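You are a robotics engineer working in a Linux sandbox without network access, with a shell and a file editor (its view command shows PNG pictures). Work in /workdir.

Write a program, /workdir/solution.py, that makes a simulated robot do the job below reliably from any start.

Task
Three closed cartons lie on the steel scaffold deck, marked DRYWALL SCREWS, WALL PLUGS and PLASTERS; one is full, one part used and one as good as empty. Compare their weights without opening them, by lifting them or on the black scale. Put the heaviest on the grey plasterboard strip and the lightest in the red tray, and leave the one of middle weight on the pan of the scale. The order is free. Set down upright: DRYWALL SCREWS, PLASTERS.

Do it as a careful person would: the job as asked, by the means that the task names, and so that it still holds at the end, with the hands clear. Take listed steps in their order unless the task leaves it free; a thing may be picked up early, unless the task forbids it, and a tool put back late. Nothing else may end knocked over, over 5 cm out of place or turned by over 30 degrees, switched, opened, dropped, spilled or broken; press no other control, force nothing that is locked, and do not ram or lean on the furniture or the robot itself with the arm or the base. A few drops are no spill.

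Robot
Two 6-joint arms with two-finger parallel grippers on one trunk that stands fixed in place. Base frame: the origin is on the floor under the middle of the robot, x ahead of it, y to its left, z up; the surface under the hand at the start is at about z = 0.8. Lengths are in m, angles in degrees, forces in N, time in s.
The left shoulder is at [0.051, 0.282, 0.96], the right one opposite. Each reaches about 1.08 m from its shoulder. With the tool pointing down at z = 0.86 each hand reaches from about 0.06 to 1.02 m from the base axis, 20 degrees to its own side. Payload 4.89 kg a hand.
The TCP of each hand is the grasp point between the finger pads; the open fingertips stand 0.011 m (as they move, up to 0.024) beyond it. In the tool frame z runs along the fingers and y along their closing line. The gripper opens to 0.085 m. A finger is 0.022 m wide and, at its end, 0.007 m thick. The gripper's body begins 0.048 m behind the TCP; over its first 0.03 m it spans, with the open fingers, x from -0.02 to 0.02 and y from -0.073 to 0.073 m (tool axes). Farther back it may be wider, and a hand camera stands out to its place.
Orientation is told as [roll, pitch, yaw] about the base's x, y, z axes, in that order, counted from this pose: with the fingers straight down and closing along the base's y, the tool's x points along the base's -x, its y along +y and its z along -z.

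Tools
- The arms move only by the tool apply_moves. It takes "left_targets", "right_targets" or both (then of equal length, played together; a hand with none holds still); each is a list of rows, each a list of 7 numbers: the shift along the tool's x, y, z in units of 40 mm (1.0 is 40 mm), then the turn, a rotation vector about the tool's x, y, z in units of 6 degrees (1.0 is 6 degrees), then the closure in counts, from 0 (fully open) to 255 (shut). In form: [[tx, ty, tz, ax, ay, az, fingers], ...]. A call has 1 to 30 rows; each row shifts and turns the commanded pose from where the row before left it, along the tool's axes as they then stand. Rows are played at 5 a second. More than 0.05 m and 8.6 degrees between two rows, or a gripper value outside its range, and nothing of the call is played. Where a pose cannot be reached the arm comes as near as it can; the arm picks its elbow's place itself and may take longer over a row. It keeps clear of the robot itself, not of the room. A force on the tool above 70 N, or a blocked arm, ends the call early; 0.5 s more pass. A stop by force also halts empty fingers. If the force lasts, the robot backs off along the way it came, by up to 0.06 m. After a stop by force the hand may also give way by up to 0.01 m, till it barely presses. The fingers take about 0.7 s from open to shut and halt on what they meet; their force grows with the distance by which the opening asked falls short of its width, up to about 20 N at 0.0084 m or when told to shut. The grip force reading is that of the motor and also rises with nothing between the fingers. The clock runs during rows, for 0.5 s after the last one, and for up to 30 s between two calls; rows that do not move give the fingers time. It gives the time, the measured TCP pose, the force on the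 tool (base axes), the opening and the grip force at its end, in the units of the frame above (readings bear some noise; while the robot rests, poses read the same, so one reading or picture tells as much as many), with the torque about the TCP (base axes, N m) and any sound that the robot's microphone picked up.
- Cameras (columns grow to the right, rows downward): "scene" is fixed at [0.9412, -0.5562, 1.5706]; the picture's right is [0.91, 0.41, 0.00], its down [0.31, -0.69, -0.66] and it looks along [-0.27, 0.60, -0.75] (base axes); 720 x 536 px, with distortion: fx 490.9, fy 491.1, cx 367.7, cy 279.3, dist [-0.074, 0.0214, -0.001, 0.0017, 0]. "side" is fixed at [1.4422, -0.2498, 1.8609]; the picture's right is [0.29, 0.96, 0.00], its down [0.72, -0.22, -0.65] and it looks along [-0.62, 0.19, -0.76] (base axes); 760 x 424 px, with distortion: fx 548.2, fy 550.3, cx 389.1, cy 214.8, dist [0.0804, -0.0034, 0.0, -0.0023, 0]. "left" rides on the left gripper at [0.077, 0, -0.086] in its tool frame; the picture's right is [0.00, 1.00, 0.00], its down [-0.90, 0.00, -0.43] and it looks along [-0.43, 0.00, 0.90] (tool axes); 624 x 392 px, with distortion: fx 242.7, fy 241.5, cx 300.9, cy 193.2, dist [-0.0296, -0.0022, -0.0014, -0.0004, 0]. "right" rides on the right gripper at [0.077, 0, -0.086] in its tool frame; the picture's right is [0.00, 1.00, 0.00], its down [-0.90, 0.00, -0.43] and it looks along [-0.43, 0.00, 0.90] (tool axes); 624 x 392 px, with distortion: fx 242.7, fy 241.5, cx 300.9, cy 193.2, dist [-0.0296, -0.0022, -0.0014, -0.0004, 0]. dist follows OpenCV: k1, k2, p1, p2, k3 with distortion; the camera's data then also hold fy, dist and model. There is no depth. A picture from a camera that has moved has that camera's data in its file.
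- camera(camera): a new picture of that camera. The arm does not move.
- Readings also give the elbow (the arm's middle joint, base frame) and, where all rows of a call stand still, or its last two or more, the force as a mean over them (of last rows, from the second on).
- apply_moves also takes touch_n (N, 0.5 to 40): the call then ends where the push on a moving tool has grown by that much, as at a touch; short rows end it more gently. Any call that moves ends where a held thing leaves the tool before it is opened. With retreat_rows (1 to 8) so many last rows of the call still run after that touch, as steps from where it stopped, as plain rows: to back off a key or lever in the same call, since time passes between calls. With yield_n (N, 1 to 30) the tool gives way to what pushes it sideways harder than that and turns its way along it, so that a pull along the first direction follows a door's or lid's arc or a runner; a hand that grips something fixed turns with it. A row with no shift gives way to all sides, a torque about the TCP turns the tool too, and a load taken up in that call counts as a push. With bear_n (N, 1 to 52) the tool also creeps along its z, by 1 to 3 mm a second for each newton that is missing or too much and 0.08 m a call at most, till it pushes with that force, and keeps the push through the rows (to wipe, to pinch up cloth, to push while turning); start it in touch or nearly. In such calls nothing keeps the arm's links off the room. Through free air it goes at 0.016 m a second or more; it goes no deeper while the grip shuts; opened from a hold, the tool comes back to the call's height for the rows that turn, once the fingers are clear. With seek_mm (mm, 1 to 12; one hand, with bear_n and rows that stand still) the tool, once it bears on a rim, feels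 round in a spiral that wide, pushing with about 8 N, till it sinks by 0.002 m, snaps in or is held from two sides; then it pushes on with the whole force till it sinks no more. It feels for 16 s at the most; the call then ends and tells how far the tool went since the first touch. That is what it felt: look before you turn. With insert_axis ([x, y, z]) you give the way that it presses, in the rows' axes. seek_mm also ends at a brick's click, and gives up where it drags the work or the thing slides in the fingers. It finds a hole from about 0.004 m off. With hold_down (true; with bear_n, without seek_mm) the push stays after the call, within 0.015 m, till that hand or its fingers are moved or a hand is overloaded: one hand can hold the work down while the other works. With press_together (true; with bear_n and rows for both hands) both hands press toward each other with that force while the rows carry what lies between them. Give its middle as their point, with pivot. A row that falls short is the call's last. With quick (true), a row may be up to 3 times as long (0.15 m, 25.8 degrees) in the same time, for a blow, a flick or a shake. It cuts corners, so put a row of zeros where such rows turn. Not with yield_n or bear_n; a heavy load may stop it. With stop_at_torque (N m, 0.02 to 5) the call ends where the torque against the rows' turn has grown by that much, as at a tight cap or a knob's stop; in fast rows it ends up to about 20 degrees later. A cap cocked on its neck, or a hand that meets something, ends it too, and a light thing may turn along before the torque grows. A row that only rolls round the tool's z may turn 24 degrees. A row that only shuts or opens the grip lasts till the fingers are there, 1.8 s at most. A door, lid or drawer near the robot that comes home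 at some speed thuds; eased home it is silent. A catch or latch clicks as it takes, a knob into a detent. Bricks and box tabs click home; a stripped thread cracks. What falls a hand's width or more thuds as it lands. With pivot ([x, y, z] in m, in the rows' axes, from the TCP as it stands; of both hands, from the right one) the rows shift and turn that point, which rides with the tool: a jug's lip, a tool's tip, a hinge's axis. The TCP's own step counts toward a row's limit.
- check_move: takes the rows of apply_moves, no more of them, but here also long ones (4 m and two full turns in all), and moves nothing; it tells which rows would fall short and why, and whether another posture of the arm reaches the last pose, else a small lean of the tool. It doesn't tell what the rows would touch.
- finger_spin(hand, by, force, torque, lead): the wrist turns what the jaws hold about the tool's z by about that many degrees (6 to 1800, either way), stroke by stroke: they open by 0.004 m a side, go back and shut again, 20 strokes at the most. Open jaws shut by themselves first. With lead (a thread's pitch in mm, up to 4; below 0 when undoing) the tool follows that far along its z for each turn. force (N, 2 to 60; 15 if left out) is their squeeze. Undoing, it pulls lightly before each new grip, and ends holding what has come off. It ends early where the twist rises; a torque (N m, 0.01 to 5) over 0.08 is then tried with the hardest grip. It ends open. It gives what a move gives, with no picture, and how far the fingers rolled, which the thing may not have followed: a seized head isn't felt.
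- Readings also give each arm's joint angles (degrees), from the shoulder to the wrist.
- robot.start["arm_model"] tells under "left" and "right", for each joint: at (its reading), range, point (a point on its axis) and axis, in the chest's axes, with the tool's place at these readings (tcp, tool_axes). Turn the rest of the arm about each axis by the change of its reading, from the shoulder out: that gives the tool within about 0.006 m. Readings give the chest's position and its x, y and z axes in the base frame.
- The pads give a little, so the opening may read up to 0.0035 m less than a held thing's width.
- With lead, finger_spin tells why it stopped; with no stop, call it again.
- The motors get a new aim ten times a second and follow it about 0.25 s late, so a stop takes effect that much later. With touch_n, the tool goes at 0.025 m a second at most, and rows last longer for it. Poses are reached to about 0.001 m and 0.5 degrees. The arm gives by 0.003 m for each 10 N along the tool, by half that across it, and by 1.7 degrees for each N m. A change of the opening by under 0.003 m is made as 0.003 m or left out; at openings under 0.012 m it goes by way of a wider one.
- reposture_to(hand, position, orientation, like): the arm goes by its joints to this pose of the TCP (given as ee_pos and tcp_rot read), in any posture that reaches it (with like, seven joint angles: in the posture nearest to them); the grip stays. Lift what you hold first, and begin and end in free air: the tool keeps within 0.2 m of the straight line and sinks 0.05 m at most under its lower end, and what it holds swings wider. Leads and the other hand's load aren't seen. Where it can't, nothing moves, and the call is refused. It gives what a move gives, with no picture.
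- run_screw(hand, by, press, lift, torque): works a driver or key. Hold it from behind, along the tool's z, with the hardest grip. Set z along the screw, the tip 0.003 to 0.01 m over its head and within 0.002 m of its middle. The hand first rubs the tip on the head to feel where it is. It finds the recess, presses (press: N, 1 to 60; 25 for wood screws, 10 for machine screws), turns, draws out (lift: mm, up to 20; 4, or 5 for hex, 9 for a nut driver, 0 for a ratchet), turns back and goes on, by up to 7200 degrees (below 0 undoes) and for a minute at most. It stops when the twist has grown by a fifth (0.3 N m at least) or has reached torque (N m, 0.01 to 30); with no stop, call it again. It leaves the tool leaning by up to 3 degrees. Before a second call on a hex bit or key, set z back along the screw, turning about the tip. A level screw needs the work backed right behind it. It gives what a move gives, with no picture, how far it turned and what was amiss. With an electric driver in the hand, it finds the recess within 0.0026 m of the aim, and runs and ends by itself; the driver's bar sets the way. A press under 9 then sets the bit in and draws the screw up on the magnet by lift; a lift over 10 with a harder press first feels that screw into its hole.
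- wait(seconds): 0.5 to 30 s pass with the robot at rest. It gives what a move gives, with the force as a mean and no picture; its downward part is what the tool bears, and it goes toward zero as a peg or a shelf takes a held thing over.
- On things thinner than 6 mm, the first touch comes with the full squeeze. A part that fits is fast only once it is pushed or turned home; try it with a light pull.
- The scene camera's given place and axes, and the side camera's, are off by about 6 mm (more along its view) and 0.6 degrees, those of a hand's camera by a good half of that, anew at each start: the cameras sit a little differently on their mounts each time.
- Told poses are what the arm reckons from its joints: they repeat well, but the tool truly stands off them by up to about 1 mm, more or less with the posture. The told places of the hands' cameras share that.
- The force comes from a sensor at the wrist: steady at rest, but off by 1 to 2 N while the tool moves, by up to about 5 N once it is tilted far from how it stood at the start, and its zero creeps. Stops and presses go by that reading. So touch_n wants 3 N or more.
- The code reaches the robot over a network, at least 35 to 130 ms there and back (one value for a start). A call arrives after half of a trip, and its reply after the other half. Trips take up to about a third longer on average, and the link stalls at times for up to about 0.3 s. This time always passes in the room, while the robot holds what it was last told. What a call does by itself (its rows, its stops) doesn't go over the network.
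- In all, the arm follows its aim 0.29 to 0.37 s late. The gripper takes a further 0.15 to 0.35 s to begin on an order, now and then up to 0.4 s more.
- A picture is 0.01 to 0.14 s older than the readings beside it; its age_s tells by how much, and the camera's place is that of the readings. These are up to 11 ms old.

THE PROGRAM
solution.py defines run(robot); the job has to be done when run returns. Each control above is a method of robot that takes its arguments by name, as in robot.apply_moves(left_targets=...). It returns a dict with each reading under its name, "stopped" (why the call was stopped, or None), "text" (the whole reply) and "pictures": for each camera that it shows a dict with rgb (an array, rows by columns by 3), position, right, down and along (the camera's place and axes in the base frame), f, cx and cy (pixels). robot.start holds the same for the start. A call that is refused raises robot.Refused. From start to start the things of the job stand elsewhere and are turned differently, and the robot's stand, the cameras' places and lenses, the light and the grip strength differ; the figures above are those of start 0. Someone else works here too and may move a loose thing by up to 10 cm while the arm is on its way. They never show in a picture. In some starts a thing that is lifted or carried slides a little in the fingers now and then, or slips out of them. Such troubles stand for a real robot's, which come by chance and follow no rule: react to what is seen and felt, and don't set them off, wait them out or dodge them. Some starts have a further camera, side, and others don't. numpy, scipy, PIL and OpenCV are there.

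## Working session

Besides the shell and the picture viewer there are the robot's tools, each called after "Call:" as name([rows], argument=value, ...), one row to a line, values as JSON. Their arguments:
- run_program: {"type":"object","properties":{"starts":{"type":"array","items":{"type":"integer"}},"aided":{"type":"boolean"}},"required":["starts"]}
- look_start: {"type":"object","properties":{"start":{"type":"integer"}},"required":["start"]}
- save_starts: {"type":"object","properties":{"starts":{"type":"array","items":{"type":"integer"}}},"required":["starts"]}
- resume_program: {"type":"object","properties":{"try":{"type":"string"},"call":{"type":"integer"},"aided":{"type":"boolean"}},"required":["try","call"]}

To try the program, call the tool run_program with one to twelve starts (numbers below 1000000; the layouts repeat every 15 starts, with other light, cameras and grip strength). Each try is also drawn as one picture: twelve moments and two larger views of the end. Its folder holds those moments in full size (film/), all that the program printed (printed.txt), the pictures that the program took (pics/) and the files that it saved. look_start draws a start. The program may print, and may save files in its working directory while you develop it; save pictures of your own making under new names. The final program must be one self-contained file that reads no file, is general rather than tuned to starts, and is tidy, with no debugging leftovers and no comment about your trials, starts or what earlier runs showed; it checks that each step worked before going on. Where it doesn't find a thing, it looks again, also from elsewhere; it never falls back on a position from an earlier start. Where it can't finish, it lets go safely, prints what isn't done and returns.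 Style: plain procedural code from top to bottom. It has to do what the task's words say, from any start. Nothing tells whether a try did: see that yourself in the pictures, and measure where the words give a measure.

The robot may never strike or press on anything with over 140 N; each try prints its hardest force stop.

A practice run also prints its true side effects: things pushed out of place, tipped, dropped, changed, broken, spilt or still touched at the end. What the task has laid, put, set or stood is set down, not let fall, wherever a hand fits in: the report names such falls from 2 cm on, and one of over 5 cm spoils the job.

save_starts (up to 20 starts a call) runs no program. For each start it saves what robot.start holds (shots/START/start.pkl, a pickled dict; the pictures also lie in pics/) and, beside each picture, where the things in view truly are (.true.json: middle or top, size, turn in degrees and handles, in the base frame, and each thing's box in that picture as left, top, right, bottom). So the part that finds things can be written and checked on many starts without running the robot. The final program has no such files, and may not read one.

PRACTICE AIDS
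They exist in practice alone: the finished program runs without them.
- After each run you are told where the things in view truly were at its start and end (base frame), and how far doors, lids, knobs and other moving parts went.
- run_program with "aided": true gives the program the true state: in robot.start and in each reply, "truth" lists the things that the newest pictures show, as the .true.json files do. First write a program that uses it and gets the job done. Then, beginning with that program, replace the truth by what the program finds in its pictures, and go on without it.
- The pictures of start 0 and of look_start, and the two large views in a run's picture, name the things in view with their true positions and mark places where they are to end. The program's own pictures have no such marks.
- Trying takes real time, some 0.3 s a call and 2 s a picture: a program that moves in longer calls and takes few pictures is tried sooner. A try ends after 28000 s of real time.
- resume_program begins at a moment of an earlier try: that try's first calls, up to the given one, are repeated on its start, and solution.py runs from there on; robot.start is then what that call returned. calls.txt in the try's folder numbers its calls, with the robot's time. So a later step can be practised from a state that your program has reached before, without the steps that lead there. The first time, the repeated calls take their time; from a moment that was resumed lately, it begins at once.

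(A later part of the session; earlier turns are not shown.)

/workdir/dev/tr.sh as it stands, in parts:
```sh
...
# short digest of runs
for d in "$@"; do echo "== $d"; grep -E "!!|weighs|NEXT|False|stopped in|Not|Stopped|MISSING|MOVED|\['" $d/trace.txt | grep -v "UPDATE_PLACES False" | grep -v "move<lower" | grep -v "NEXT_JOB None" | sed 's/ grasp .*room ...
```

Call:
run_program(starts=[50,53,45,62,67,72], aided=true)

```text
start 50: the program ran to its end; ended at 1313 s after 580 calls; force stops 0; side effects: dressing tipped; steel square was pushed out of place; picture: runs/011_start50/film.png
truly, at the start (base frame, m): drywall screw box middle [0.558, 0.021, 0.84], turned 58.0 degrees; plasterboard strip middle [0.823, 0.028, 0.81], turned -122.0 degrees; plaster box middle [0.645, 0.146, 0.83], turned -175.0 degrees; reject tray middle [0.83, -0.24, 0.825], turned 0.0 degrees; wall plug box middle [0.562, -0.17, 0.83], turned 163.0 degrees; bench scale pan top [0.62, 0.338, 0.818], turned 0.0 degrees; grinder wheel middle [0.635, -0.298, 0.851], turned to -0.0 degrees (shut 0.0, open 360.0); angle grinder switch middle [0.544, -0.398, 0.877], turned to -0.0 degrees (shut 0.0, open 60.0); bench scale middle [0.62, 0.32, 0.809], turned 0.0 degrees; angle grinder middle [0.546, -0.417, 0.836], turned 67.0 degrees; bench scale tare button middle [0.675, 0.234, 0.819], slid to -0.0 (shut 0.0, open 0.002); grinding disc middle [0.722, -0.427, 0.803], turned 30.0 degrees; steel square middle [0.81, -0.064, 0.802], turned -22.0 degrees; battery pack middle [0.486, -0.523, 0.845], turned 67.0 degrees; cordless screwdriver chuck middle [0.746, 0.478, 0.824], turned to -0.0 degrees (shut 0.0, open 360.0); screwdriver direction switch middle [0.818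, 0.431, 0.855], turned to -0.0 degrees (shut 0.0, open 60.0)
truly, at the end (base frame, m): drywall screw box middle [0.929, 0.006, 0.856], turned 100.0 degrees; plasterboard strip middle [0.93, 0.004, 0.81], turned -82.0 degrees; plaster box middle [0.758, -0.1, 0.84], turned 0.0 degrees; reject tray middle [0.83, -0.24, 0.825], turned 0.0 degrees; wall plug box middle [0.62, 0.336, 0.848], turned 180.0 degrees; bench scale pan top [0.62, 0.338, 0.818], turned 0.0 degrees; grinder wheel middle [0.635, -0.298, 0.851], turned to -0.0 degrees (shut 0.0, open 360.0); angle grinder switch middle [0.544, -0.398, 0.877], turned to -0.0 degrees (shut 0.0, open 60.0); bench scale tare button middle [0.675, 0.234, 0.819], slid to -0.0 (shut 0.0, open 0.002); angle grinder middle [0.546, -0.417, 0.836], turned 67.0 degrees; bench scale middle [0.62, 0.32, 0.809], turned 0.0 degrees; grinding disc middle [0.722, -0.427, 0.803], turned 30.0 degrees; battery pack middle [0.486, -0.523, 0.845], turned 67.0 degrees; screwdriver direction switch middle [0.818, 0.431, 0.855], turned to -0.0 degrees (shut 0.0, open 60.0)
truly, parts that move: grinder wheel turns from 0 (shut) to 360 (open) degrees: -0 at the start, -0 to -0 on the way, -0 at the end; angle grinder switch turns from 0 (shut) to 60 (open) degrees: -0 at the start, -0 to -0 on the way, -0 at the end; bench scale tare button slides from 0 (shut) to 2 (open) mm: -0 at the start, -0 to -0 on the way, -0 at the end; cordless screwdriver chuck turns from 0 (shut) to 360 (open) degrees: -0 at the start, -0 to -0 on the way, -0 at the end; screwdriver direction switch turns from 0 (shut) to 60 (open) degrees: -0 at the start, -0 to -0 on the way, -0 at the end; cordless screwdriver run button slides from 0 (shut) to 4 (open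) mm: -0 at the start, -0 to -0 on the way, -0 at the end; pack A catch turns from 0 (shut) to 28 (open) degrees: -0 at the start, -0 to -0 on the way, -0 at the end
solution.py:833: UserWarning: Gimbal lock detected. Setting third angle to zero since it is not possible to uniquely determine all angles.
  for option in grasp_options(S, name):
Not done: PLASTERS (0.7 N) to the red tray

start 53: the program ran to its end; ended at 502 s after 265 calls; force stops 0; side effects: none; picture: runs/011_start53/film.png
truly, at the start (base frame, m): drywall screw box middle [0.514, 0.026, 0.84], turned 124.0 degrees; plasterboard strip middle [0.773, 0.028, 0.81], turned -122.0 degrees; plaster box middle [0.515, 0.151, 0.83], turned 9.0 degrees; reject tray middle [0.78, -0.24, 0.825], turned 0.0 degrees; wall plug box middle [0.492, -0.156, 0.83], turned -175.0 degrees; bench scale pan top [0.57, 0.338, 0.818], turned 0.0 degrees; grinder wheel middle [0.585, -0.298, 0.851], turned to -0.0 degrees (shut 0.0, open 360.0); angle grinder switch middle [0.494, -0.398, 0.877], turned to -0.0 degrees (shut 0.0, open 60.0); angle grinder middle [0.496, -0.417, 0.836], turned 67.0 degrees; grinding disc middle [0.672, -0.427, 0.803], turned 30.0 degrees; bench scale tare button middle [0.625, 0.234, 0.819], slid to -0.0 (shut 0.0, open 0.002); bench scale middle [0.57, 0.32, 0.809], turned 0.0 degrees; tape measure middle [0.805, -0.454, 0.818], turned -40.0 degrees; steel square middle [0.76, -0.064, 0.802], turned -22.0 degrees; screwdriver direction switch middle [0.768, 0.431, 0.855], turned to -0.0 degrees (shut 0.0, open 60.0); battery pack middle [0.436, -0.523, 0.845], turned 67.0 degrees
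truly, at the end (base frame, m): drywall screw box middle [0.744, 0.044, 0.856], turned -126.0 degrees; plasterboard strip middle [0.749, 0.048, 0.809], turned -125.0 degrees; plaster box middle [0.781, -0.242, 0.834], turned 0.0 degrees; reject tray middle [0.78, -0.24, 0.825], turned 0.0 degrees; wall plug box middle [0.572, 0.342, 0.848], turned 180.0 degrees; bench scale pan top [0.57, 0.338, 0.818], turned 0.0 degrees; grinder wheel middle [0.585, -0.298, 0.851], turned to -0.0 degrees (shut 0.0, open 360.0); angle grinder switch middle [0.494, -0.398, 0.877], turned to -0.0 degrees (shut 0.0, open 60.0); bench scale tare button middle [0.625, 0.234, 0.819], slid to -0.0 (shut 0.0, open 0.002); bench scale middle [0.57, 0.32, 0.809], turned 0.0 degrees; angle grinder middle [0.496, -0.417, 0.836], turned 67.0 degrees; screwdriver direction switch middle [0.768, 0.431, 0.855], turned to -0.0 degrees (shut 0.0, open 60.0); grinding disc middle [0.672, -0.427, 0.803], turned 30.0 degrees; cordless screwdriver chuck middle [0.696, 0.478, 0.824], turned to -0.0 degrees (shut 0.0, open 360.0); steel square middle [0.758, -0.066, 0.802], turned -25.0 degrees; battery pack middle [0.436, -0.523, 0.845], turned 67.0 degrees
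truly, parts that move: grinder wheel turns from 0 (shut) to 360 (open) degrees: -0 at the start, -0 to -0 on the way, -0 at the end; angle grinder switch turns from 0 (shut) to 60 (open) degrees: -0 at the start, -0 to -0 on the way, -0 at the end; bench scale tare button slides from 0 (shut) to 2 (open) mm: -0 at the start, -0 to -0 on the way, -0 at the end; screwdriver direction switch turns from 0 (shut) to 60 (open) degrees: -0 at the start, -0 to -0 on the way, -0 at the end; cordless screwdriver chuck turns from 0 (shut) to 360 (open) degrees: -0 at the start, -0 to -0 on the way, -0 at the end; cordless screwdriver run button slides from 0 (shut) to 4 (open) mm: -0 at the start, -0 to -0 on the way, -0 at the end; pack A catch turns from 0 (shut) to 28 (open) degrees: -0 at the start, -0 to -0 on the way, -0 at the end

start 45: the program ran to its end; ended at 400 s after 160 calls; force stops 0; side effects: dressing tipped; picture: runs/011_start45/film.png
truly, at the start (base frame, m): drywall screw box middle [0.676, -0.043, 0.84], turned -178.0 degrees; plasterboard strip middle [0.873, -0.022, 0.81], turned -122.0 degrees; plaster box middle [0.571, 0.085, 0.83], turned 172.0 degrees; reject tray middle [0.88, -0.29, 0.825], turned 0.0 degrees; wall plug box middle [0.686, -0.217, 0.83], turned -90.0 degrees; bench scale pan top [0.67, 0.288, 0.818], turned 0.0 degrees; bench scale middle [0.67, 0.27, 0.809], turned 0.0 degrees; bench scale tare button middle [0.725, 0.184, 0.819], slid to -0.0 (shut 0.0, open 0.002); angle grinder switch middle [0.594, -0.448, 0.877], turned to -0.0 degrees (shut 0.0, open 60.0); grinder wheel middle [0.685, -0.348, 0.851], turned to -0.0 degrees (shut 0.0, open 360.0); angle grinder middle [0.596, -0.467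, 0.836], turned 67.0 degrees; cordless screwdriver chuck middle [0.796, 0.428, 0.824], turned to -0.0 degrees (shut 0.0, open 360.0); battery pack middle [0.536, -0.573, 0.845], turned 67.0 degrees; screwdriver direction switch middle [0.868, 0.381, 0.855], turned to -0.0 degrees (shut 0.0, open 60.0)
truly, at the end (base frame, m): drywall screw box middle [0.676, -0.043, 0.84], turned -178.0 degrees; plasterboard strip middle [0.873, -0.022, 0.81], turned -123.0 degrees; plaster box middle [0.876, -0.153, 0.84], turned -2.0 degrees; reject tray middle [0.88, -0.29, 0.825], turned 0.0 degrees; wall plug box middle [0.675, -0.154, 0.83], turned -91.0 degrees; bench scale pan top [0.67, 0.288, 0.818], turned 0.0 degrees; angle grinder switch middle [0.594, -0.448, 0.877], turned to -0.0 degrees (shut 0.0, open 60.0); angle grinder middle [0.596, -0.467, 0.836], turned 67.0 degrees; grinder wheel middle [0.685, -0.348, 0.851], turned to -0.0 degrees (shut 0.0, open 360.0); battery pack middle [0.536, -0.573, 0.845], turned 67.0 degrees; pack A catch middle [0.516, -0.622, 0.844], turned to -0.0 degrees (shut 0.0, open 28.0); bench scale middle [0.67, 0.27, 0.809], turned 0.0 degrees; cordless screwdriver chuck middle [0.796, 0.428, 0.824], turned to -0.0 degrees (shut 0.0, open 360.0); grinding disc middle [0.772, -0.477, 0.803], turned 30.0 degrees; screwdriver direction switch middle [0.868, 0.381, 0.855], turned to -0.0 degrees (shut 0.0, open 60.0); safety glasses middle [0.68, 0.668, 0.813], turned 0.0 degrees
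truly, parts that move: bench scale tare button slides from 0 (shut) to 2 (open) mm: -0 at the start, -0 to -0 on the way, -0 at the end; angle grinder switch turns from 0 (shut) to 60 (open) degrees: -0 at the start, -0 to -0 on the way, -0 at the end; grinder wheel turns from 0 (shut) to 360 (open) degrees: -0 at the start, -0 to -0 on the way, -0 at the end; cordless screwdriver chuck turns from 0 (shut) to 360 (open) degrees: -0 at the start, -0 to -0 on the way, -0 at the end; screwdriver direction switch turns from 0 (shut) to 60 (open) degrees: -0 at the start, -0 to -0 on the way, -0 at the end; cordless screwdriver run button slides from 0 (shut) to 4 (open) mm: -0 at the start, -0 to -0 on the way, -0 at the end; pack A catch turns from 0 (shut) to 28 (open) degrees: -0 at the start, -0 to -0 on the way, -0 at the end
Not done: DRYWALL SCREWS is not sorted, as not all cartons were weighed
Not done: WALL PLUGS is not sorted, as not all cartons were weighed
Not done: PLASTERS was not found

start 62: the program ran to its end; ended at 687 s after 316 calls; force stops 0; side effects: none; picture: runs/011_start62/film.png
truly, at the start (base frame, m): drywall screw box middle [0.489, 0.012, 0.84], turned 129.0 degrees; plasterboard strip middle [0.773, 0.028, 0.81], turned -122.0 degrees; plaster box middle [0.469, 0.148, 0.83], turned 15.0 degrees; reject tray middle [0.78, -0.24, 0.825], turned 0.0 degrees; wall plug box middle [0.585, -0.137, 0.83], turned -91.0 degrees; bench scale pan top [0.57, 0.338, 0.818], turned 0.0 degrees; bench scale tare button middle [0.625, 0.234, 0.819], slid to -0.0 (shut 0.0, open 0.002); angle grinder switch middle [0.494, -0.398, 0.877], turned to -0.0 degrees (shut 0.0, open 60.0); grinder wheel middle [0.585, -0.298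, 0.851], turned to -0.0 degrees (shut 0.0, open 360.0); bench scale middle [0.57, 0.32, 0.809], turned 0.0 degrees; angle grinder middle [0.496, -0.417, 0.836], turned 67.0 degrees; battery pack middle [0.436, -0.523, 0.845], turned 67.0 degrees; screwdriver direction switch middle [0.768, 0.431, 0.855], turned to -0.0 degrees (shut 0.0, open 60.0); grinding disc middle [0.672, -0.427, 0.803], turned 30.0 degrees; steel square middle [0.76, -0.064, 0.802], turned -22.0 degrees; cordless screwdriver chuck middle [0.696, 0.478, 0.824], turned to -0.0 degrees (shut 0.0, open 360.0)
truly, at the end (base frame, m): drywall screw box middle [0.771, 0.03, 0.856], turned 59.0 degrees; plasterboard strip middle [0.774, 0.028, 0.81], turned -122.0 degrees; plaster box middle [0.785, -0.24, 0.834], turned 2.0 degrees; reject tray middle [0.78, -0.24, 0.825], turned 0.0 degrees; wall plug box middle [0.57, 0.338, 0.848], turned -90.0 degrees; bench scale pan top [0.57, 0.338, 0.818], turned 0.0 degrees; grinder wheel middle [0.585, -0.298, 0.851], turned to -0.0 degrees (shut 0.0, open 360.0); angle grinder switch middle [0.494, -0.398, 0.877], turned to -0.0 degrees (shut 0.0, open 60.0); bench scale tare button middle [0.625, 0.234, 0.819], slid to -0.0 (shut 0.0, open 0.002); bench scale middle [0.57, 0.32, 0.809], turned 0.0 degrees; angle grinder middle [0.496, -0.417, 0.836], turned 67.0 degrees; screwdriver direction switch middle [0.768, 0.431, 0.855], turned to -0.0 degrees (shut 0.0, open 60.0); grinding disc middle [0.672, -0.427, 0.803], turned 30.0 degrees; cordless screwdriver chuck middle [0.696, 0.478, 0.824], turned to -0.0 degrees (shut 0.0, open 360.0); steel square middle [0.761, -0.064, 0.802], turned -22.0 degrees; battery pack middle [0.436, -0.523, 0.845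], turned 67.0 degrees
truly, parts that move: bench scale tare button slides from 0 (shut) to 2 (open) mm: -0 at the start, -0 to -0 on the way, -0 at the end; angle grinder switch turns from 0 (shut) to 60 (open) degrees: -0 at the start, -0 to -0 on the way, -0 at the end; grinder wheel turns from 0 (shut) to 360 (open) degrees: -0 at the start, -0 to -0 on the way, -0 at the end; screwdriver direction switch turns from 0 (shut) to 60 (open) degrees: -0 at the start, -0 to -0 on the way, -0 at the end; cordless screwdriver chuck turns from 0 (shut) to 360 (open) degrees: -0 at the start, -0 to -0 on the way, -0 at the end; cordless screwdriver run button slides from 0 (shut) to 4 (open) mm: -0 at the start, -0 to -0 on the way, -0 at the end; pack A catch turns from 0 (shut) to 28 (open) degrees: -0 at the start, -0 to -0 on the way, -0 at the end

start 67: the program ran to its end; ended at 410 s after 201 calls; force stops 0; side effects: none; picture: runs/011_start67/film.png
truly, at the start (base frame, m): drywall screw box middle [0.678, 0.023, 0.84], turned -40.0 degrees; plasterboard strip middle [0.873, 0.028, 0.81], turned -122.0 degrees; plaster box middle [0.681, 0.145, 0.83], turned -17.0 degrees; reject tray middle [0.88, -0.24, 0.825], turned 0.0 degrees; wall plug box middle [0.618, -0.123, 0.83], turned -1.0 degrees; bench scale pan top [0.67, 0.338, 0.818], turned 0.0 degrees; grinder wheel middle [0.685, -0.298, 0.851], turned to -0.0 degrees (shut 0.0, open 360.0); angle grinder switch middle [0.594, -0.398, 0.877], turned to -0.0 degrees (shut 0.0, open 60.0); angle grinder middle [0.596, -0.417, 0.836], turned 67.0 degrees; bench scale middle [0.67, 0.32, 0.809], turned 0.0 degrees; bench scale tare button middle [0.725, 0.234, 0.819],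 slid to -0.0 (shut 0.0, open 0.002); battery pack middle [0.536, -0.523, 0.845], turned 67.0 degrees
truly, at the end (base frame, m): drywall screw box middle [0.875, 0.031, 0.856], turned 60.0 degrees; plasterboard strip middle [0.873, 0.028, 0.81], turned -122.0 degrees; plaster box middle [0.881, -0.24, 0.834], turned 0.0 degrees; reject tray middle [0.88, -0.24, 0.825], turned 0.0 degrees; wall plug box middle [0.673, 0.34, 0.848], turned -1.0 degrees; bench scale pan top [0.67, 0.338, 0.818], turned 0.0 degrees; angle grinder switch middle [0.593, -0.413, 0.877], turned to -0.0 degrees (shut 0.0, open 60.0); grinder wheel middle [0.685, -0.314, 0.851], turned to 0.1 degrees (shut 0.0, open 360.0); angle grinder middle [0.595, -0.432, 0.836], turned 66.0 degrees; bench scale tare button middle [0.725, 0.234, 0.819], slid to -0.0 (shut 0.0, open 0.002); bench scale middle [0.67, 0.32, 0.809], turned 0.0 degrees; battery pack middle [0.533, -0.537, 0.845], turned 66.0 degrees
truly, parts that move: grinder wheel turns from 0 (shut) to 360 (open) degrees: -0 at the start, -0 to 0.1 on the way, 0.1 at the end; angle grinder switch turns from 0 (shut) to 60 (open) degrees: -0 at the start, -0 to -0 on the way, -0 at the end; bench scale tare button slides from 0 (shut) to 2 (open) mm: -0 at the start, -0 to -0 on the way, -0 at the end; screwdriver direction switch turns from 0 (shut) to 60 (open) degrees: -0 at the start, -0 to -0 on the way, -0 at the end; cordless screwdriver run button slides from 0 (shut) to 4 (open) mm: -0 at the start, -0 to -0 on the way, -0 at the end; cordless screwdriver chuck turns from 0 (shut) to 360 (open) degrees: -0 at the start, -0 to -0 on the way, -0 at the end; pack A catch turns from 0 (shut) to 28 (open) degrees: -0 at the start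, -0 to -0 on the way, -0 at the end

start 72: the program ran to its end; ended at 357 s after 188 calls; force stops 0; side effects: none; picture: runs/011_start72/film.png
truly, at the start (base frame, m): drywall screw box middle [0.603, -0.026, 0.84], turned 33.0 degrees; plasterboard strip middle [0.873, -0.072, 0.81], turned -122.0 degrees; plaster box middle [0.825, 0.139, 0.83], turned 97.0 degrees; reject tray middle [0.827, -0.348, 0.825], turned 179.0 degrees; wall plug box middle [0.574, -0.202, 0.83], turned 89.0 degrees; bench scale pan top [0.67, 0.238, 0.818], turned 0.0 degrees; bench scale tare button middle [0.725, 0.134, 0.819], slid to -0.0 (shut 0.0, open 0.002); bench scale middle [0.67, 0.22, 0.809], turned 0.0 degrees; screwdriver direction switch middle [0.868, 0.331, 0.855], turned to -0.0 degrees (shut 0.0, open 60.0); cordless screwdriver chuck middle [0.796, 0.378, 0.824], turned to -0.0 degrees (shut 0.0, open 360.0); angle grinder switch middle [0.594, -0.498, 0.877], turned to -0.0 degrees (shut 0.0, open 60.0); grinder wheel middle [0.685, -0.398, 0.851], turned to -0.0 degrees (shut 0.0, open 360.0); cordless screwdriver run button middle [0.875, 0.357, 0.824], slid to -0.0 (shut 0.0, open 0.004); angle grinder middle [0.596, -0.517, 0.836], turned 67.0 degrees; cordless screwdriver middle [0.894, 0.343, 0.824], turned 144.0 degrees; steel square middle [0.86, -0.164, 0.802], turned -22.0 degrees
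truly, at the end (base frame, m): drywall screw box middle [0.873, -0.07, 0.856], turned 60.0 degrees; plasterboard strip middle [0.873, -0.072, 0.81], turned -122.0 degrees; plaster box middle [0.826, -0.35, 0.834], turned 89.0 degrees; reject tray middle [0.827, -0.348, 0.825], turned 179.0 degrees; wall plug box middle [0.668, 0.238, 0.848], turned 90.0 degrees; bench scale middle [0.67, 0.22, 0.809], turned 0.0 degrees; grinder wheel middle [0.685, -0.398, 0.851], turned to -0.0 degrees (shut 0.0, open 360.0); bench scale tare button middle [0.725, 0.134, 0.819], slid to -0.0 (shut 0.0, open 0.002); angle grinder switch middle [0.594, -0.498, 0.877], turned to -0.0 degrees (shut 0.0, open 60.0); angle grinder middle [0.596, -0.517, 0.836], turned 67.0 degrees; cordless screwdriver chuck middle [0.796, 0.378, 0.824], turned to -0.0 degrees (shut 0.0, open 360.0); screwdriver direction switch middle [0.868, 0.331, 0.855], turned to -0.0 degrees (shut 0.0, open 60.0)
truly, parts that move: bench scale tare button slides from 0 (shut) to 2 (open) mm: -0 at the start, -0 to -0 on the way, -0 at the end; screwdriver direction switch turns from 0 (shut) to 60 (open) degrees: -0 at the start, -0 to -0 on the way, -0 at the end; cordless screwdriver chuck turns from 0 (shut) to 360 (open) degrees: -0 at the start, -0 to -0 on the way, -0 at the end; angle grinder switch turns from 0 (shut) to 60 (open) degrees: -0 at the start, -0 to -0 on the way, -0 at the end; grinder wheel turns from 0 (shut) to 360 (open) degrees: -0 at the start, -0 to -0 on the way, -0 at the end; cordless screwdriver run button slides from 0 (shut) to 4 (open) mm: -0 at the start, -0 to -0 on the way, -0 at the end; pack A catch turns from 0 (shut) to 28 (open) degrees: -0 at the start, -0 to -0 on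 the way, -0 at the end
```

```bash
cd /workdir; grep -E "SURVEY|NEXT|SCEN|!!|False|weighs|left the tool|MOVED" runs/011_start50/trace.txt | sed 's/DRYWALL //; s/ grasp .*room/ room/; s/| scale.*//' | cut -c1-200
```

```text
SURVEY DRYWAL [-0.5 -2.5  0. ] y0.4 t0/0 | WALL P [ 3.1 -0.5  0. ] y0.2 t0/0 | PLASTE [ 2.7 -0.4  0. ] y-0.1 t0/0 | plaste [-0.1 -1.6 -2. ] y1.7 t0/1 
LIFT_AND_WEIGH DRYWAL weighs 10.7 0.0s
  26 52.2 r move<travel [0.5577, 0.0226, 0.9527] [-0.1, -0.4, 57.9] F [-0.2, 0.1, -0.7] w 0.0672 0.1 held [  2.   0. 103.] tilt 0 stopped in row 7 (right hand): the held thing left the tool; the comma
SCENARIO set SCREWS ('roll', 52)
SURVEY DRYWAL [ 0.2 -2.3  0. ] y-0.6 t0/0 | WALL P [ 2.9 -0.2  0. ] y0.2 t0/0 | PLASTE [ 2.7 -0.7  0. ] y-0.0 t0/0 | plaste [-0.1 -1.6 -2. ] y1.7 t0/1 
NEXT_JOB PLASTERS right -> None goal [0.648 0.145 0.83 ] tool [0. 0. 5.] cost 0.01 room 0.0158 0.0s
LIFT_AND_WEIGH PLASTE weighs 0.5 0.0s
NEXT_JOB WALL PLUGS right -> None goal [ 0.565 -0.17   0.83 ] tool [  0.   0. -17.] cost 0.04 room 0.0145 0.0s
   !! moved SCREWS [0.557, 0.022, 0.84] 58.0 -> [0.583, -0.046, 0.84] 59.0 0 apply_moves
TAKE_HOLD False 0.0s
SURVEY DRYWAL [ 1.  -2.5  0. ] y-0.3 t0/0 | WALL P [ 2.8 -0.5  0. ] y0.3 t0/0 | PLASTE [ 3.2 -0.1  0. ] y0.0 t0/0 | plaste [-0.1 -1.6 -2. ] y1.7 t0/1 
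NEXT_JOB SCREWS right -> None goal [ 0.637 -0.021  0.84 ] tool [ 0.  0. 60.] cost 10.21 room 0.0345 0.3s
LIFT_AND_WEIGH DRYWAL weighs 10.8 0.0s
NEXT_JOB WALL PLUGS right -> None goal [ 0.562 -0.167  0.83 ] tool [  0.   0. -16.] cost 3.44 room 0.0145 0.0s
LIFT_AND_WEIGH WALL P weighs 4.7 0.0s
NEXT_JOB SCREWS right -> plasterboard strip goal [0.823 0.026 0.856] tool [ 0.  0. 60.] cost 0.34 room 0.0345 0.1s
LIFT_AND_WEIGH False 0.0s
PUT_BACK False 0.0s
SURVEY DRYWAL [ 1.  -2.1  0. ] y0.1 t0/0 | WALL P [ 2.9 -1.   0. ] y0.1 t0/0 | PLASTE [3.1 0.2 0. ] y-0.0 t0/0 | plaste [-0.1 -1.6 -2. ] y1.7 t0/1 
NEXT_JOB SCREWS right -> plasterboard strip goal [0.823 0.026 0.856] tool [ 0.  0. 60.] cost 0.35 room 0.0345 0.1s
LIFT_AND_WEIGH DRYWAL weighs 11.1 0.0s
   !! moved plasterboard strip [0.823, 0.028, 0.81] -122.0 -> [0.897, 0.003, 0.81] -95.0 1 apply_moves
  165 345.4 r move<travel<carry [0.7959, 0.02, 0.9401] [0.3, 0.2, 59.8] F [-0.4, -0.4, 0.2] w 0.0672 0.0 held [47. 45. 90.] tilt 0 stopped in row 8 (right hand): the held thing left the tool; the comm
SET_DOWN False 0.0s
PUT_BACK False 0.0s
NEW_PLACES MOVED {'plasterboard strip': array([0.896, 0.003])} 1.1s
SURVEY DRYWAL [ 0.5 -2.8  0. ] y-0.5 t0/0 | WALL P [ 2.9 -0.8  0. ] y0.1 t0/0 | PLASTE [3.1 0.2 0. ] y0.0 t0/0 | plaste [-0.5 -0.3 -2. ] y0.8 t0/1 
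NEXT_JOB PLASTERS right -> red tray goal [ 0.835 -0.241  0.835] tool [0. 0. 0.] cost 2.46 room 0.0158 0.2s
LIFT_AND_WEIGH PLASTE weighs 0.7 0.0s
   !! moved SCREWS [0.733, 0.002, 0.84] 68.0 -> [0.789, -0.042, 0.84] 99.0 0 apply_moves
   !! moved plasterboard strip [0.897, 0.003, 0.81] -95.0 -> [0.93, 0.004, 0.81] -82.0 1 apply_moves
LOOK_CLOSELY False PLASTE [-3.2  0.9 -9. ] y-179.6 t0/90 | DRYWAL [-53.6  43.7   0. ] y-31.8 t0/0 | WALL P [ 2.9 -0.8  0. ] y0.1 t0/0 0.2s
NEW_PLACES MOVED {'plasterboard strip': array([0.929, 0.004])} 1.2s
SURVEY DRYWAL [ 1.2 -2.7  0. ] y-0.0 t0/0 | WALL P [-0.4 -4.2  0. ] y0.1 t0/0 | PLASTE [  7.8  10.9 -19. ] y-87.7 t90/90 | plaste [-1.5 -0.  -2. ] y1.7 t0/1 
NEXT_JOB SCREWS left -> plasterboard strip goal [0.929 0.004 0.856] tool [ -0. -30. -80.] cost 3.35 room 0.0390 0.3s
LIFT_AND_WEIGH DRYWAL weighs 11.1 0.0s
NEXT_JOB WALL PLUGS left -> scale goal [0.62  0.336 0.848] tool [ 0.  0. -0.] cost 4.01 room 0.0145 0.3s
LIFT_AND_WEIGH WALL P weighs 4.8 0.0s
  286 656.1 l move<travel<carry [0.5775, 0.0414, 0.9208] [-0.3, -0.2, -10.1] F [-0.6, 0.3, 0.3] w 0.0667 0.0 held [ -5. -76.  91.] tilt 0 stopped in row 9 (left hand): the held thing left the tool; th
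SET_DOWN False 0.0s
PUT_BACK False 0.0s
SURVEY DRYWAL [ 2.9 -0.4  0. ] y0.4 t0/1 | WALL P [ 0.5 -0.8  0. ] y0.1 t0/0 | PLASTE [-0.5 -3.4  1. ] y-83.4 t90/90 | plaste [-1.5 -0.  -2. ] y1.7 t0/1 
NEXT_JOB WALL PLUGS left -> scale goal [0.62  0.336 0.848] tool [ 0.  0. -0.] cost 0.44 room 0.0145 0.3s
LIFT_AND_WEIGH WALL P weighs 5.1 0.0s
  315 722.6 l move<travel<carry [0.5954, 0.1228, 0.9205] [0.1, 0.1, -7.0] F [-0.6, 1.0, -0.1] w 0.064 0.0 held [ -5. -76.  90.] tilt 0 stopped in row 7 (left hand): the held thing left the tool; the c
SET_DOWN False 0.0s
PUT_BACK False 0.0s
SURVEY DRYWAL [ 2.7 -0.5  0. ] y0.2 t0/1 | WALL P [ 0.6 -1.1  0. ] y-0.2 t0/0 | PLASTE [ 0.2 -4.8  1. ] y170.0 t90/90 | plaste [-1.5 -0.  -2. ] y1.7 t0/1 
NEXT_JOB WALL PLUGS left -> scale goal [0.62  0.336 0.848] tool [ 0.  0. -0.] cost 0.33 room 0.0145 0.3s
LIFT_AND_WEIGH WALL P weighs 5.1 0.0s
NEXT_JOB PLASTERS right -> None goal [ 0.757 -0.101  0.84 ] tool [-0.  0. -0.] cost 17.37 room 0.0232 1.7s
   !! moved PLASTERS [0.838, -0.242, 0.844] 0.0 -> [0.838, -0.247, 0.844] 11.0 90 apply_moves
LIFT_AND_WEIGH PLASTE weighs 0.5 0.0s
SURVEY DRYWAL [ 2.6 -0.2  0. ] y0.3 t0/1 | WALL P [-1.6 -3.8  0. ] y-0.4 t0/0 | PLASTE [ 0.9 -4.7  0. ] y-77.7 t90/90 | plaste [-1.5 -0.  -2. ] y1.7 t0/1 
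NEXT_JOB PLASTERS right -> None goal [ 0.757 -0.101  0.84 ] tool [-0.  0. -0.] cost 27.01 room 0.0198 2.0s
   !! moved PLASTERS [0.758, -0.101, 0.84] 0.0 -> [0.758, -0.105, 0.84] -89.0 90 apply_moves
LIFT_AND_WEIGH PLASTE weighs 0.6 0.0s
SURVEY DRYWAL [ 2.5 -0.3  0. ] y0.3 t0/1 | WALL P [-1.5 -3.9  0. ] y-0.5 t0/0 | PLASTE [ 0.5 -3.8  0. ] y84.9 t90/90 | plaste [-1.5 -0.  -2. ] y1.7 t0/1 
NEXT_JOB PLASTERS right -> None goal [ 0.757 -0.101  0.84 ] tool [-0.  0. -0.] cost 37.01 room 0.0197 2.2s
   !! moved PLASTERS [0.756, -0.102, 0.84] 0.0 -> [0.756, -0.107, 0.84] -90.0 90 apply_moves
LIFT_AND_WEIGH PLASTE weighs 0.1 0.0s
SURVEY DRYWAL [ 2.5 -0.4  0. ] y0.3 t0/1 | WALL P [-1.5 -3.8  0. ] y-0.5 t0/0 | PLASTE [ 0.3 -4.   0. ] y90.2 t90/90 | plaste [-1.5 -0.  -2. ] y1.7 t0/1 
NEXT_JOB PLASTERS right -> None goal [ 0.757 -0.101  0.84 ] tool [-0.  0. -0.] cost 47.00 room 0.0205 2.4s
   !! moved PLASTERS [0.756, -0.101, 0.84] 0.0 -> [0.756, -0.105, 0.84] -92.0 90 apply_moves
LIFT_AND_WEIGH PLASTE weighs 0.4 0.0s
SURVEY DRYWAL [ 2.8 -0.1  0. ] y0.3 t0/1 | WALL P [-1.7 -3.5  0. ] y-0.4 t0/0 | PLASTE [ 0.6 -4.5  0. ] y87.4 t90/90 | plaste [-1.5 -0.  -2. ] y1.7 t0/1 
NEXT_JOB PLASTERS right -> None goal [ 0.757 -0.101  0.84 ] tool [0. 0. 0.] cost 57.00 room 0.0200 2.4s
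   !! moved PLASTERS [0.757, -0.101, 0.84] 0.0 -> [0.757, -0.105, 0.84] 94.0 90 apply_moves
LIFT_AND_WEIGH PLASTE weighs 0.5 0.0s
SURVEY DRYWAL [ 2.4 -0.7  0. ] y0.3 t0/1 | WALL P [-1.3 -4.   0. ] y-0.4 t0/0 | PLASTE [ 0.  -3.8  0. ] y-96.7 t90/90 | plaste [-1.5 -0.  -2. ] y1.7 t0/1 
NEXT_JOB PLASTERS right -> None goal [ 0.757 -0.101  0.84 ] tool [-0.  0. -0.] cost 67.01 room 0.0207 2.3s
   !! moved PLASTERS [0.757, -0.101, 0.84] 0.0 -> [0.757, -0.105, 0.84] -81.0 90 apply_moves
LIFT_AND_WEIGH PLASTE weighs 0.7 0.0s
SET_DOWN False 0.0s
PUT_BACK False 0.0s
SURVEY DRYWAL [2.4 0.  0. ] y0.3 t0/1 | WALL P [-1.5 -3.9  0. ] y-0.5 t0/0 | PLASTE [ 0.2 -4.7  0. ] y92.7 t90/90 | plaste [-1.5 -0.  -2. ] y1.7 t0/1 
NEXT_JOB PLASTERS right -> None goal [ 0.757 -0.101  0.84 ] tool [-0.  0. -0.] cost 67.01 room 0.0198 2.5s
   !! moved PLASTERS [0.757, -0.101, 0.84] 0.0 -> [0.757, -0.106, 0.84] -93.0 90 apply_moves
LIFT_AND_WEIGH PLASTE weighs 0.7 0.0s
SURVEY DRYWAL [ 2.2 -0.4  0. ] y0.3 t0/1 | WALL P [-1.4 -3.7  0. ] y-0.4 t0/0 | PLASTE [-0.2 -3.4  0. ] y-94.2 t90/90 | plaste [-1.5 -0.  -2. ] y1.7 t0/1 
NEXT_JOB None 0.3s
SURVEY DRYWAL [ 2.3 -0.4  0. ] y0.3 t0/1 | WALL P [-1.7 -3.8  0. ] y-0.4 t0/0 | PLASTE [ 0.3 -5.1  0. ] y-90.2 t90/90 | plaste [-1.5 -0.  -2. ] y1.7 t0/1 
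NEXT_JOB None 0.3s
```

View /workdir/runs/011_start50/film.png

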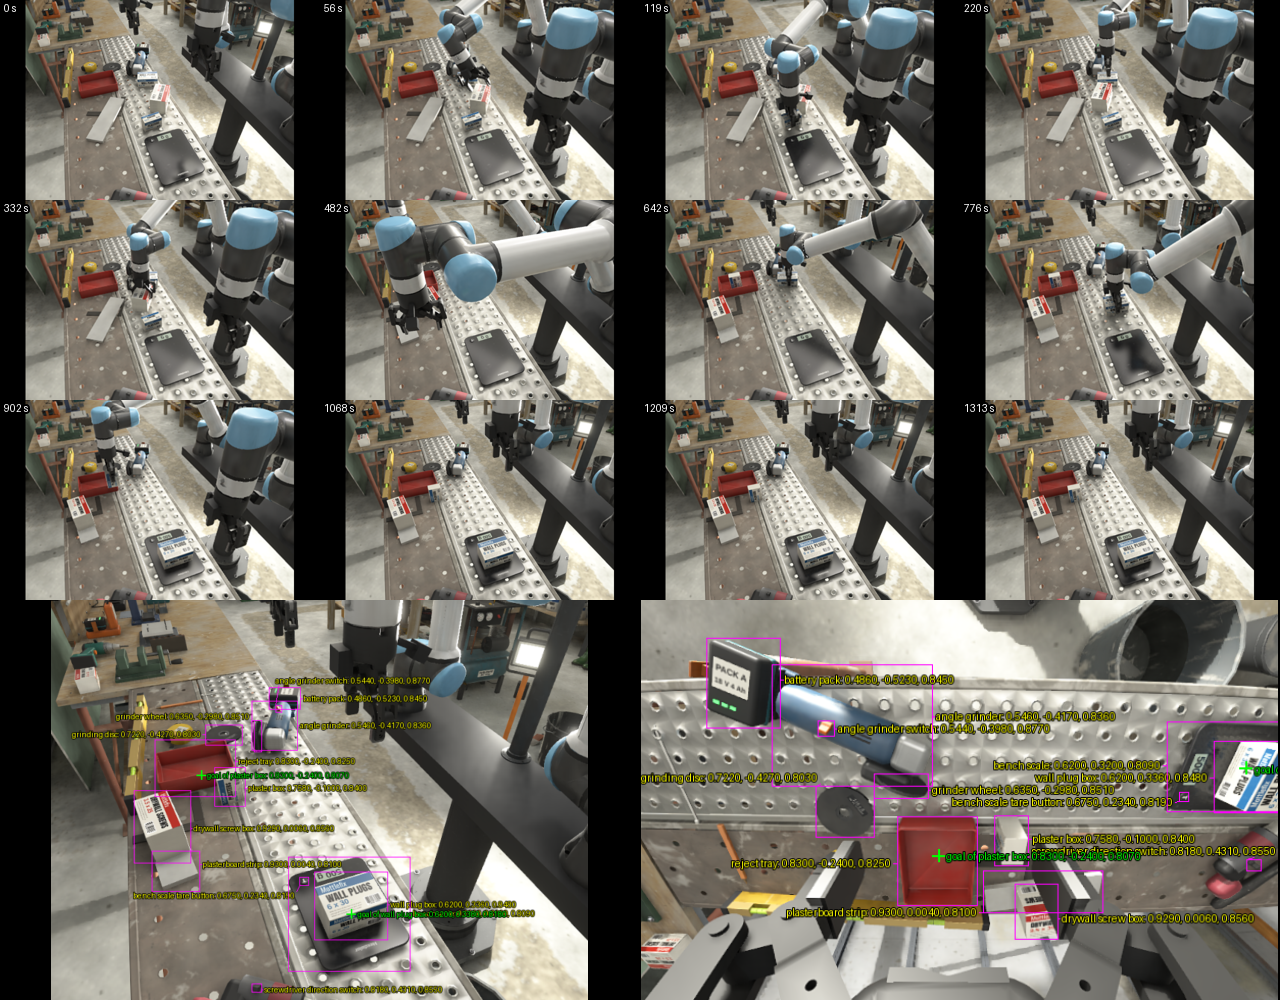

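```bash
cd /workdir; awk '$1>=138 && $1<=215 && $1+0==$1 {f=1} $1>215 && $1+0==$1 {f=0} f' runs/011_start50/trace.txt | grep -v "go_to_station\|LOOK_CL" | sed 's/DRYWALL //; s/ grasp .*room/ room/; s/| scale.*//; s/the force on the tool changed.*/TOUCH/; s/<do_job//' | cut -c1-200
```

```text
  138 280.7 r move<let_go [0.636, -0.0204, 0.9505] [-0.1, 0.2, 60.3] F [0.0, 0.4, -0.3] w 0.0853 0.1   
SURVEY DRYWAL [ 1.  -2.1  0. ] y0.1 t0/0 | WALL P [ 2.9 -1.   0. ] y0.1 t0/0 | PLASTE [3.1 0.2 0. ] y-0.0 t0/0 | plaste [-0.1 -1.6 -2. ] y1.7 t0/1 
NEXT_JOB SCREWS right -> plasterboard strip goal [0.823 0.026 0.856] tool [ 0.  0. 60.] cost 0.35 room 0.0345 0.1s
  150 318.4 r move<travel<approach [0.6362, -0.0239, 0.9287] [0.1, -0.1, 59.8] F [0.0, -0.2, 0.5] w 0.0853 0.1   
  152 320.7 r move<approach [0.6345, -0.0201, 0.9129] [0.1, -0.1, 59.8] F [-0.2, 0.3, -0.2] w 0.0853 0.1   
  154 322.7 r move<take_hold [0.6353, -0.0207, 0.912] [0.0, 0.3, 60.3] F [-0.1, -0.1, 0.4] w 0.0853 0.0   
  155 328.2 r move<take_hold [0.6355, -0.0203, 0.8519] [-0.3, -0.2, 59.8] F [0.3, 0.1, 0.7] w 0.0853 0.0   
  156 329.6 r load_on<take_hold [0.6355, -0.0203, 0.852] [-0.3, -0.2, 59.8] F [0.1, -0.1, 0.6] w 0.0853 0.0   
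  157 331.9 r set_jaws<take_hold [0.6359, -0.0206, 0.8523] [-0.5, -0.2, 59.9] F [0.6, -1.1, 3.4] w 0.0745 11.3   
  158 333.6 r move<move_up<lift_and_weigh [0.6358, -0.0209, 0.8525] [-0.4, -0.1, 59.8] F [0.1, -0.1, -10.5] w 0.0745 9.9 held [1. 0. 2.] tilt 0  
  159 335.0 r load_on<lift_and_weigh [0.636, -0.0208, 0.8528] [-0.4, -0.2, 59.8] F [0.0, -0.1, -10.2] w 0.0745 9.5 held [2. 0. 3.] tilt 0  
  160 336.3 r set_jaws<lift_and_weigh [0.6353, -0.0205, 0.8529] [-0.4, -0.2, 59.8] F [-0.1, 0.1, -10.2] w 0.0737 34.5 held [2. 0. 3.] tilt 0  
  161 338.2 r move<move_up<lift_and_weigh [0.6357, -0.0204, 0.8841] [-0.4, -0.2, 59.8] F [0.1, -0.1, -11.3] w 0.0737 34.5 held [ 2. -0.  3.] tilt 0  
  162 339.9 r move<move_up<lift_and_weigh [0.6359, -0.0204, 0.8778] [-0.4, -0.2, 59.8] F [0.0, 0.2, -10.5] w 0.0737 34.3 held [2. 0. 3.] tilt 0  
  163 341.3 r load_on<lift_and_weigh [0.6359, -0.0204, 0.8778] [-0.4, -0.2, 59.8] F [-0.2, 0.1, -10.6] w 0.0737 34.0 held [2. 0. 3.] tilt 0  
LIFT_AND_WEIGH DRYWAL weighs 11.1 0.0s
  164 343.2 r move<travel<carry [0.6363, -0.0206, 0.94] [-0.4, -0.2, 59.8] F [0.1, -0.1, -11.3] w 0.0737 33.9 held [ 1. -0.  3.] tilt 0  
   !! moved plasterboard strip [0.823, 0.028, 0.81] -122.0 -> [0.897, 0.003, 0.81] -95.0 1 apply_moves
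  165 345.4 r move<travel<carry [0.7959, 0.02, 0.9401] [0.3, 0.2, 59.8] F [-0.4, -0.4, 0.2] w 0.0672 0.0 held [47. 45. 90.] tilt 0 stopped in row 8 (right hand): the held thing left the tool; the comm
SET_DOWN False 0.0s
LOWER 0.0900 0.0s
PUT_BACK False 0.0s
  166 346.6 r set_jaws<let_go [0.7958, 0.02, 0.9401] [0.3, 0.2, 59.8] F [-0.5, -0.3, 0.2] w 0.0853 0.1 held [47. 45. 90.] tilt 0  
  167 348.7 r move<let_go [0.7955, 0.0201, 1.0049] [0.2, 0.2, 59.8] F [-0.2, 0.2, -0.2] w 0.0853 0.0   
NEW_PLACES MOVED {'plasterboard strip': array([0.896, 0.003])} 1.1s
SURVEY DRYWAL [ 0.5 -2.8  0. ] y-0.5 t0/0 | WALL P [ 2.9 -0.8  0. ] y0.1 t0/0 | PLASTE [3.1 0.2 0. ] y0.0 t0/0 | plaste [-0.5 -0.3 -2. ] y0.8 t0/1 
NEXT_JOB PLASTERS right -> red tray goal [ 0.835 -0.241  0.835] tool [0. 0. 0.] cost 2.46 room 0.0158 0.2s
  179 388.3 r move<travel<approach [0.6485, 0.1461, 0.9242] [0.3, -0.1, 4.8] F [-0.6, -0.3, 0.1] w 0.0853 0.0   
  181 391.1 r move<approach [0.6489, 0.1471, 0.8924] [-0.2, 0.1, 4.8] F [-0.2, 0.1, 0.4] w 0.054 0.1   
  183 393.1 r move<take_hold [0.6478, 0.1472, 0.8926] [-0.2, 0.1, 4.8] F [-0.3, -0.1, 0.3] w 0.054 0.0   
  184 398.4 r move<take_hold [0.6478, 0.147, 0.8348] [0.3, -0.1, 4.3] F [-0.2, 0.3, 0.6] w 0.054 0.0   
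  185 399.7 r load_on<take_hold [0.6478, 0.147, 0.8348] [0.3, -0.1, 4.3] F [-0.1, 0.1, 0.5] w 0.054 0.1   
  186 401.1 r set_jaws<take_hold [0.6478, 0.1471, 0.8349] [0.3, -0.1, 4.3] F [0.2, 0.3, 0.6] w 0.0397 7.0   
  187 402.8 r move<move_up<lift_and_weigh [0.648, 0.1471, 0.8394] [0.3, -0.1, 4.3] F [0.3, 0.1, -0.4] w 0.0397 6.7 held [ 3.  0. -0.] tilt 0  
  188 404.2 r load_on<lift_and_weigh [0.648, 0.1471, 0.8393] [0.3, -0.1, 4.3] F [0.3, 0.1, -0.6] w 0.0397 7.1 held [ 3.  0. -0.] tilt 0  
  189 406.1 r move<move_up<lift_and_weigh [0.6476, 0.147, 0.8673] [0.3, -0.1, 4.3] F [-0.1, -0.1, -0.3] w 0.0397 8.9 held [ 3.  0. 21.] tilt 0  
  190 407.8 r move<move_up<lift_and_weigh [0.6474, 0.1472, 0.8609] [0.3, -0.1, 4.3] F [-0.2, 0.0, 0.0] w 0.0397 9.4 held [ 2. -0. 20.] tilt 0  
  191 409.2 r load_on<lift_and_weigh [0.6474, 0.1472, 0.861] [0.3, -0.1, 4.3] F [-0.3, -0.1, -0.1] w 0.0397 8.7 held [ 2. -0. 21.] tilt 0  
LIFT_AND_WEIGH PLASTE weighs 0.7 0.0s
  192 411.1 r move<travel<carry [0.6472, 0.1473, 0.9302] [0.3, -0.1, 4.3] F [-0.3, -0.2, -0.6] w 0.0397 8.5 held [ 2. -0. 21.] tilt 0  
   !! moved SCREWS [0.733, 0.002, 0.84] 68.0 -> [0.789, -0.042, 0.84] 99.0 0 apply_moves
   !! moved plasterboard strip [0.897, 0.003, 0.81] -95.0 -> [0.93, 0.004, 0.81] -82.0 1 apply_moves
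  193 415.4 r move<travel<carry [0.8362, -0.2416, 0.9307] [-0.1, 0.0, 0.6] F [-0.1, 0.4, -0.2] w 0.0397 9.7 held [25. -0.  6.] tilt 61  
  197 420.1 r move<lower [0.8348, -0.2415, 0.8652] [-0.1, 0.1, 0.6] F [0.1, -0.4, 1.5] w 0.0397 9.7 held [25. -0.  7.] tilt 61 stopped in row 18 (right hand): TOUCH
  198 421.4 r move<lower [0.8347, -0.2414, 0.8653] [-0.1, 0.1, 0.6] F [0.1, -0.2, 1.5] w 0.0397 10.6 held [26. -0.  7.] tilt 61 stopped in row 4 (right hand): TOUCH
LOWER 0.0248 0.0s
  199 422.8 r set_jaws<let_go [0.8347, -0.2414, 0.8652] [-0.1, 0.1, 0.6] F [-0.1, -0.5, 0.7] w 0.0543 0.1 held [-3. -1. 16.] tilt 90  
  200 424.9 r move<let_go [0.8348, -0.2415, 0.93] [-0.1, 0.1, 0.6] F [-0.5, 0.0, 0.0] w 0.0543 0.1   
NEW_PLACES MOVED {'plasterboard strip': array([0.929, 0.004])} 1.2s
```

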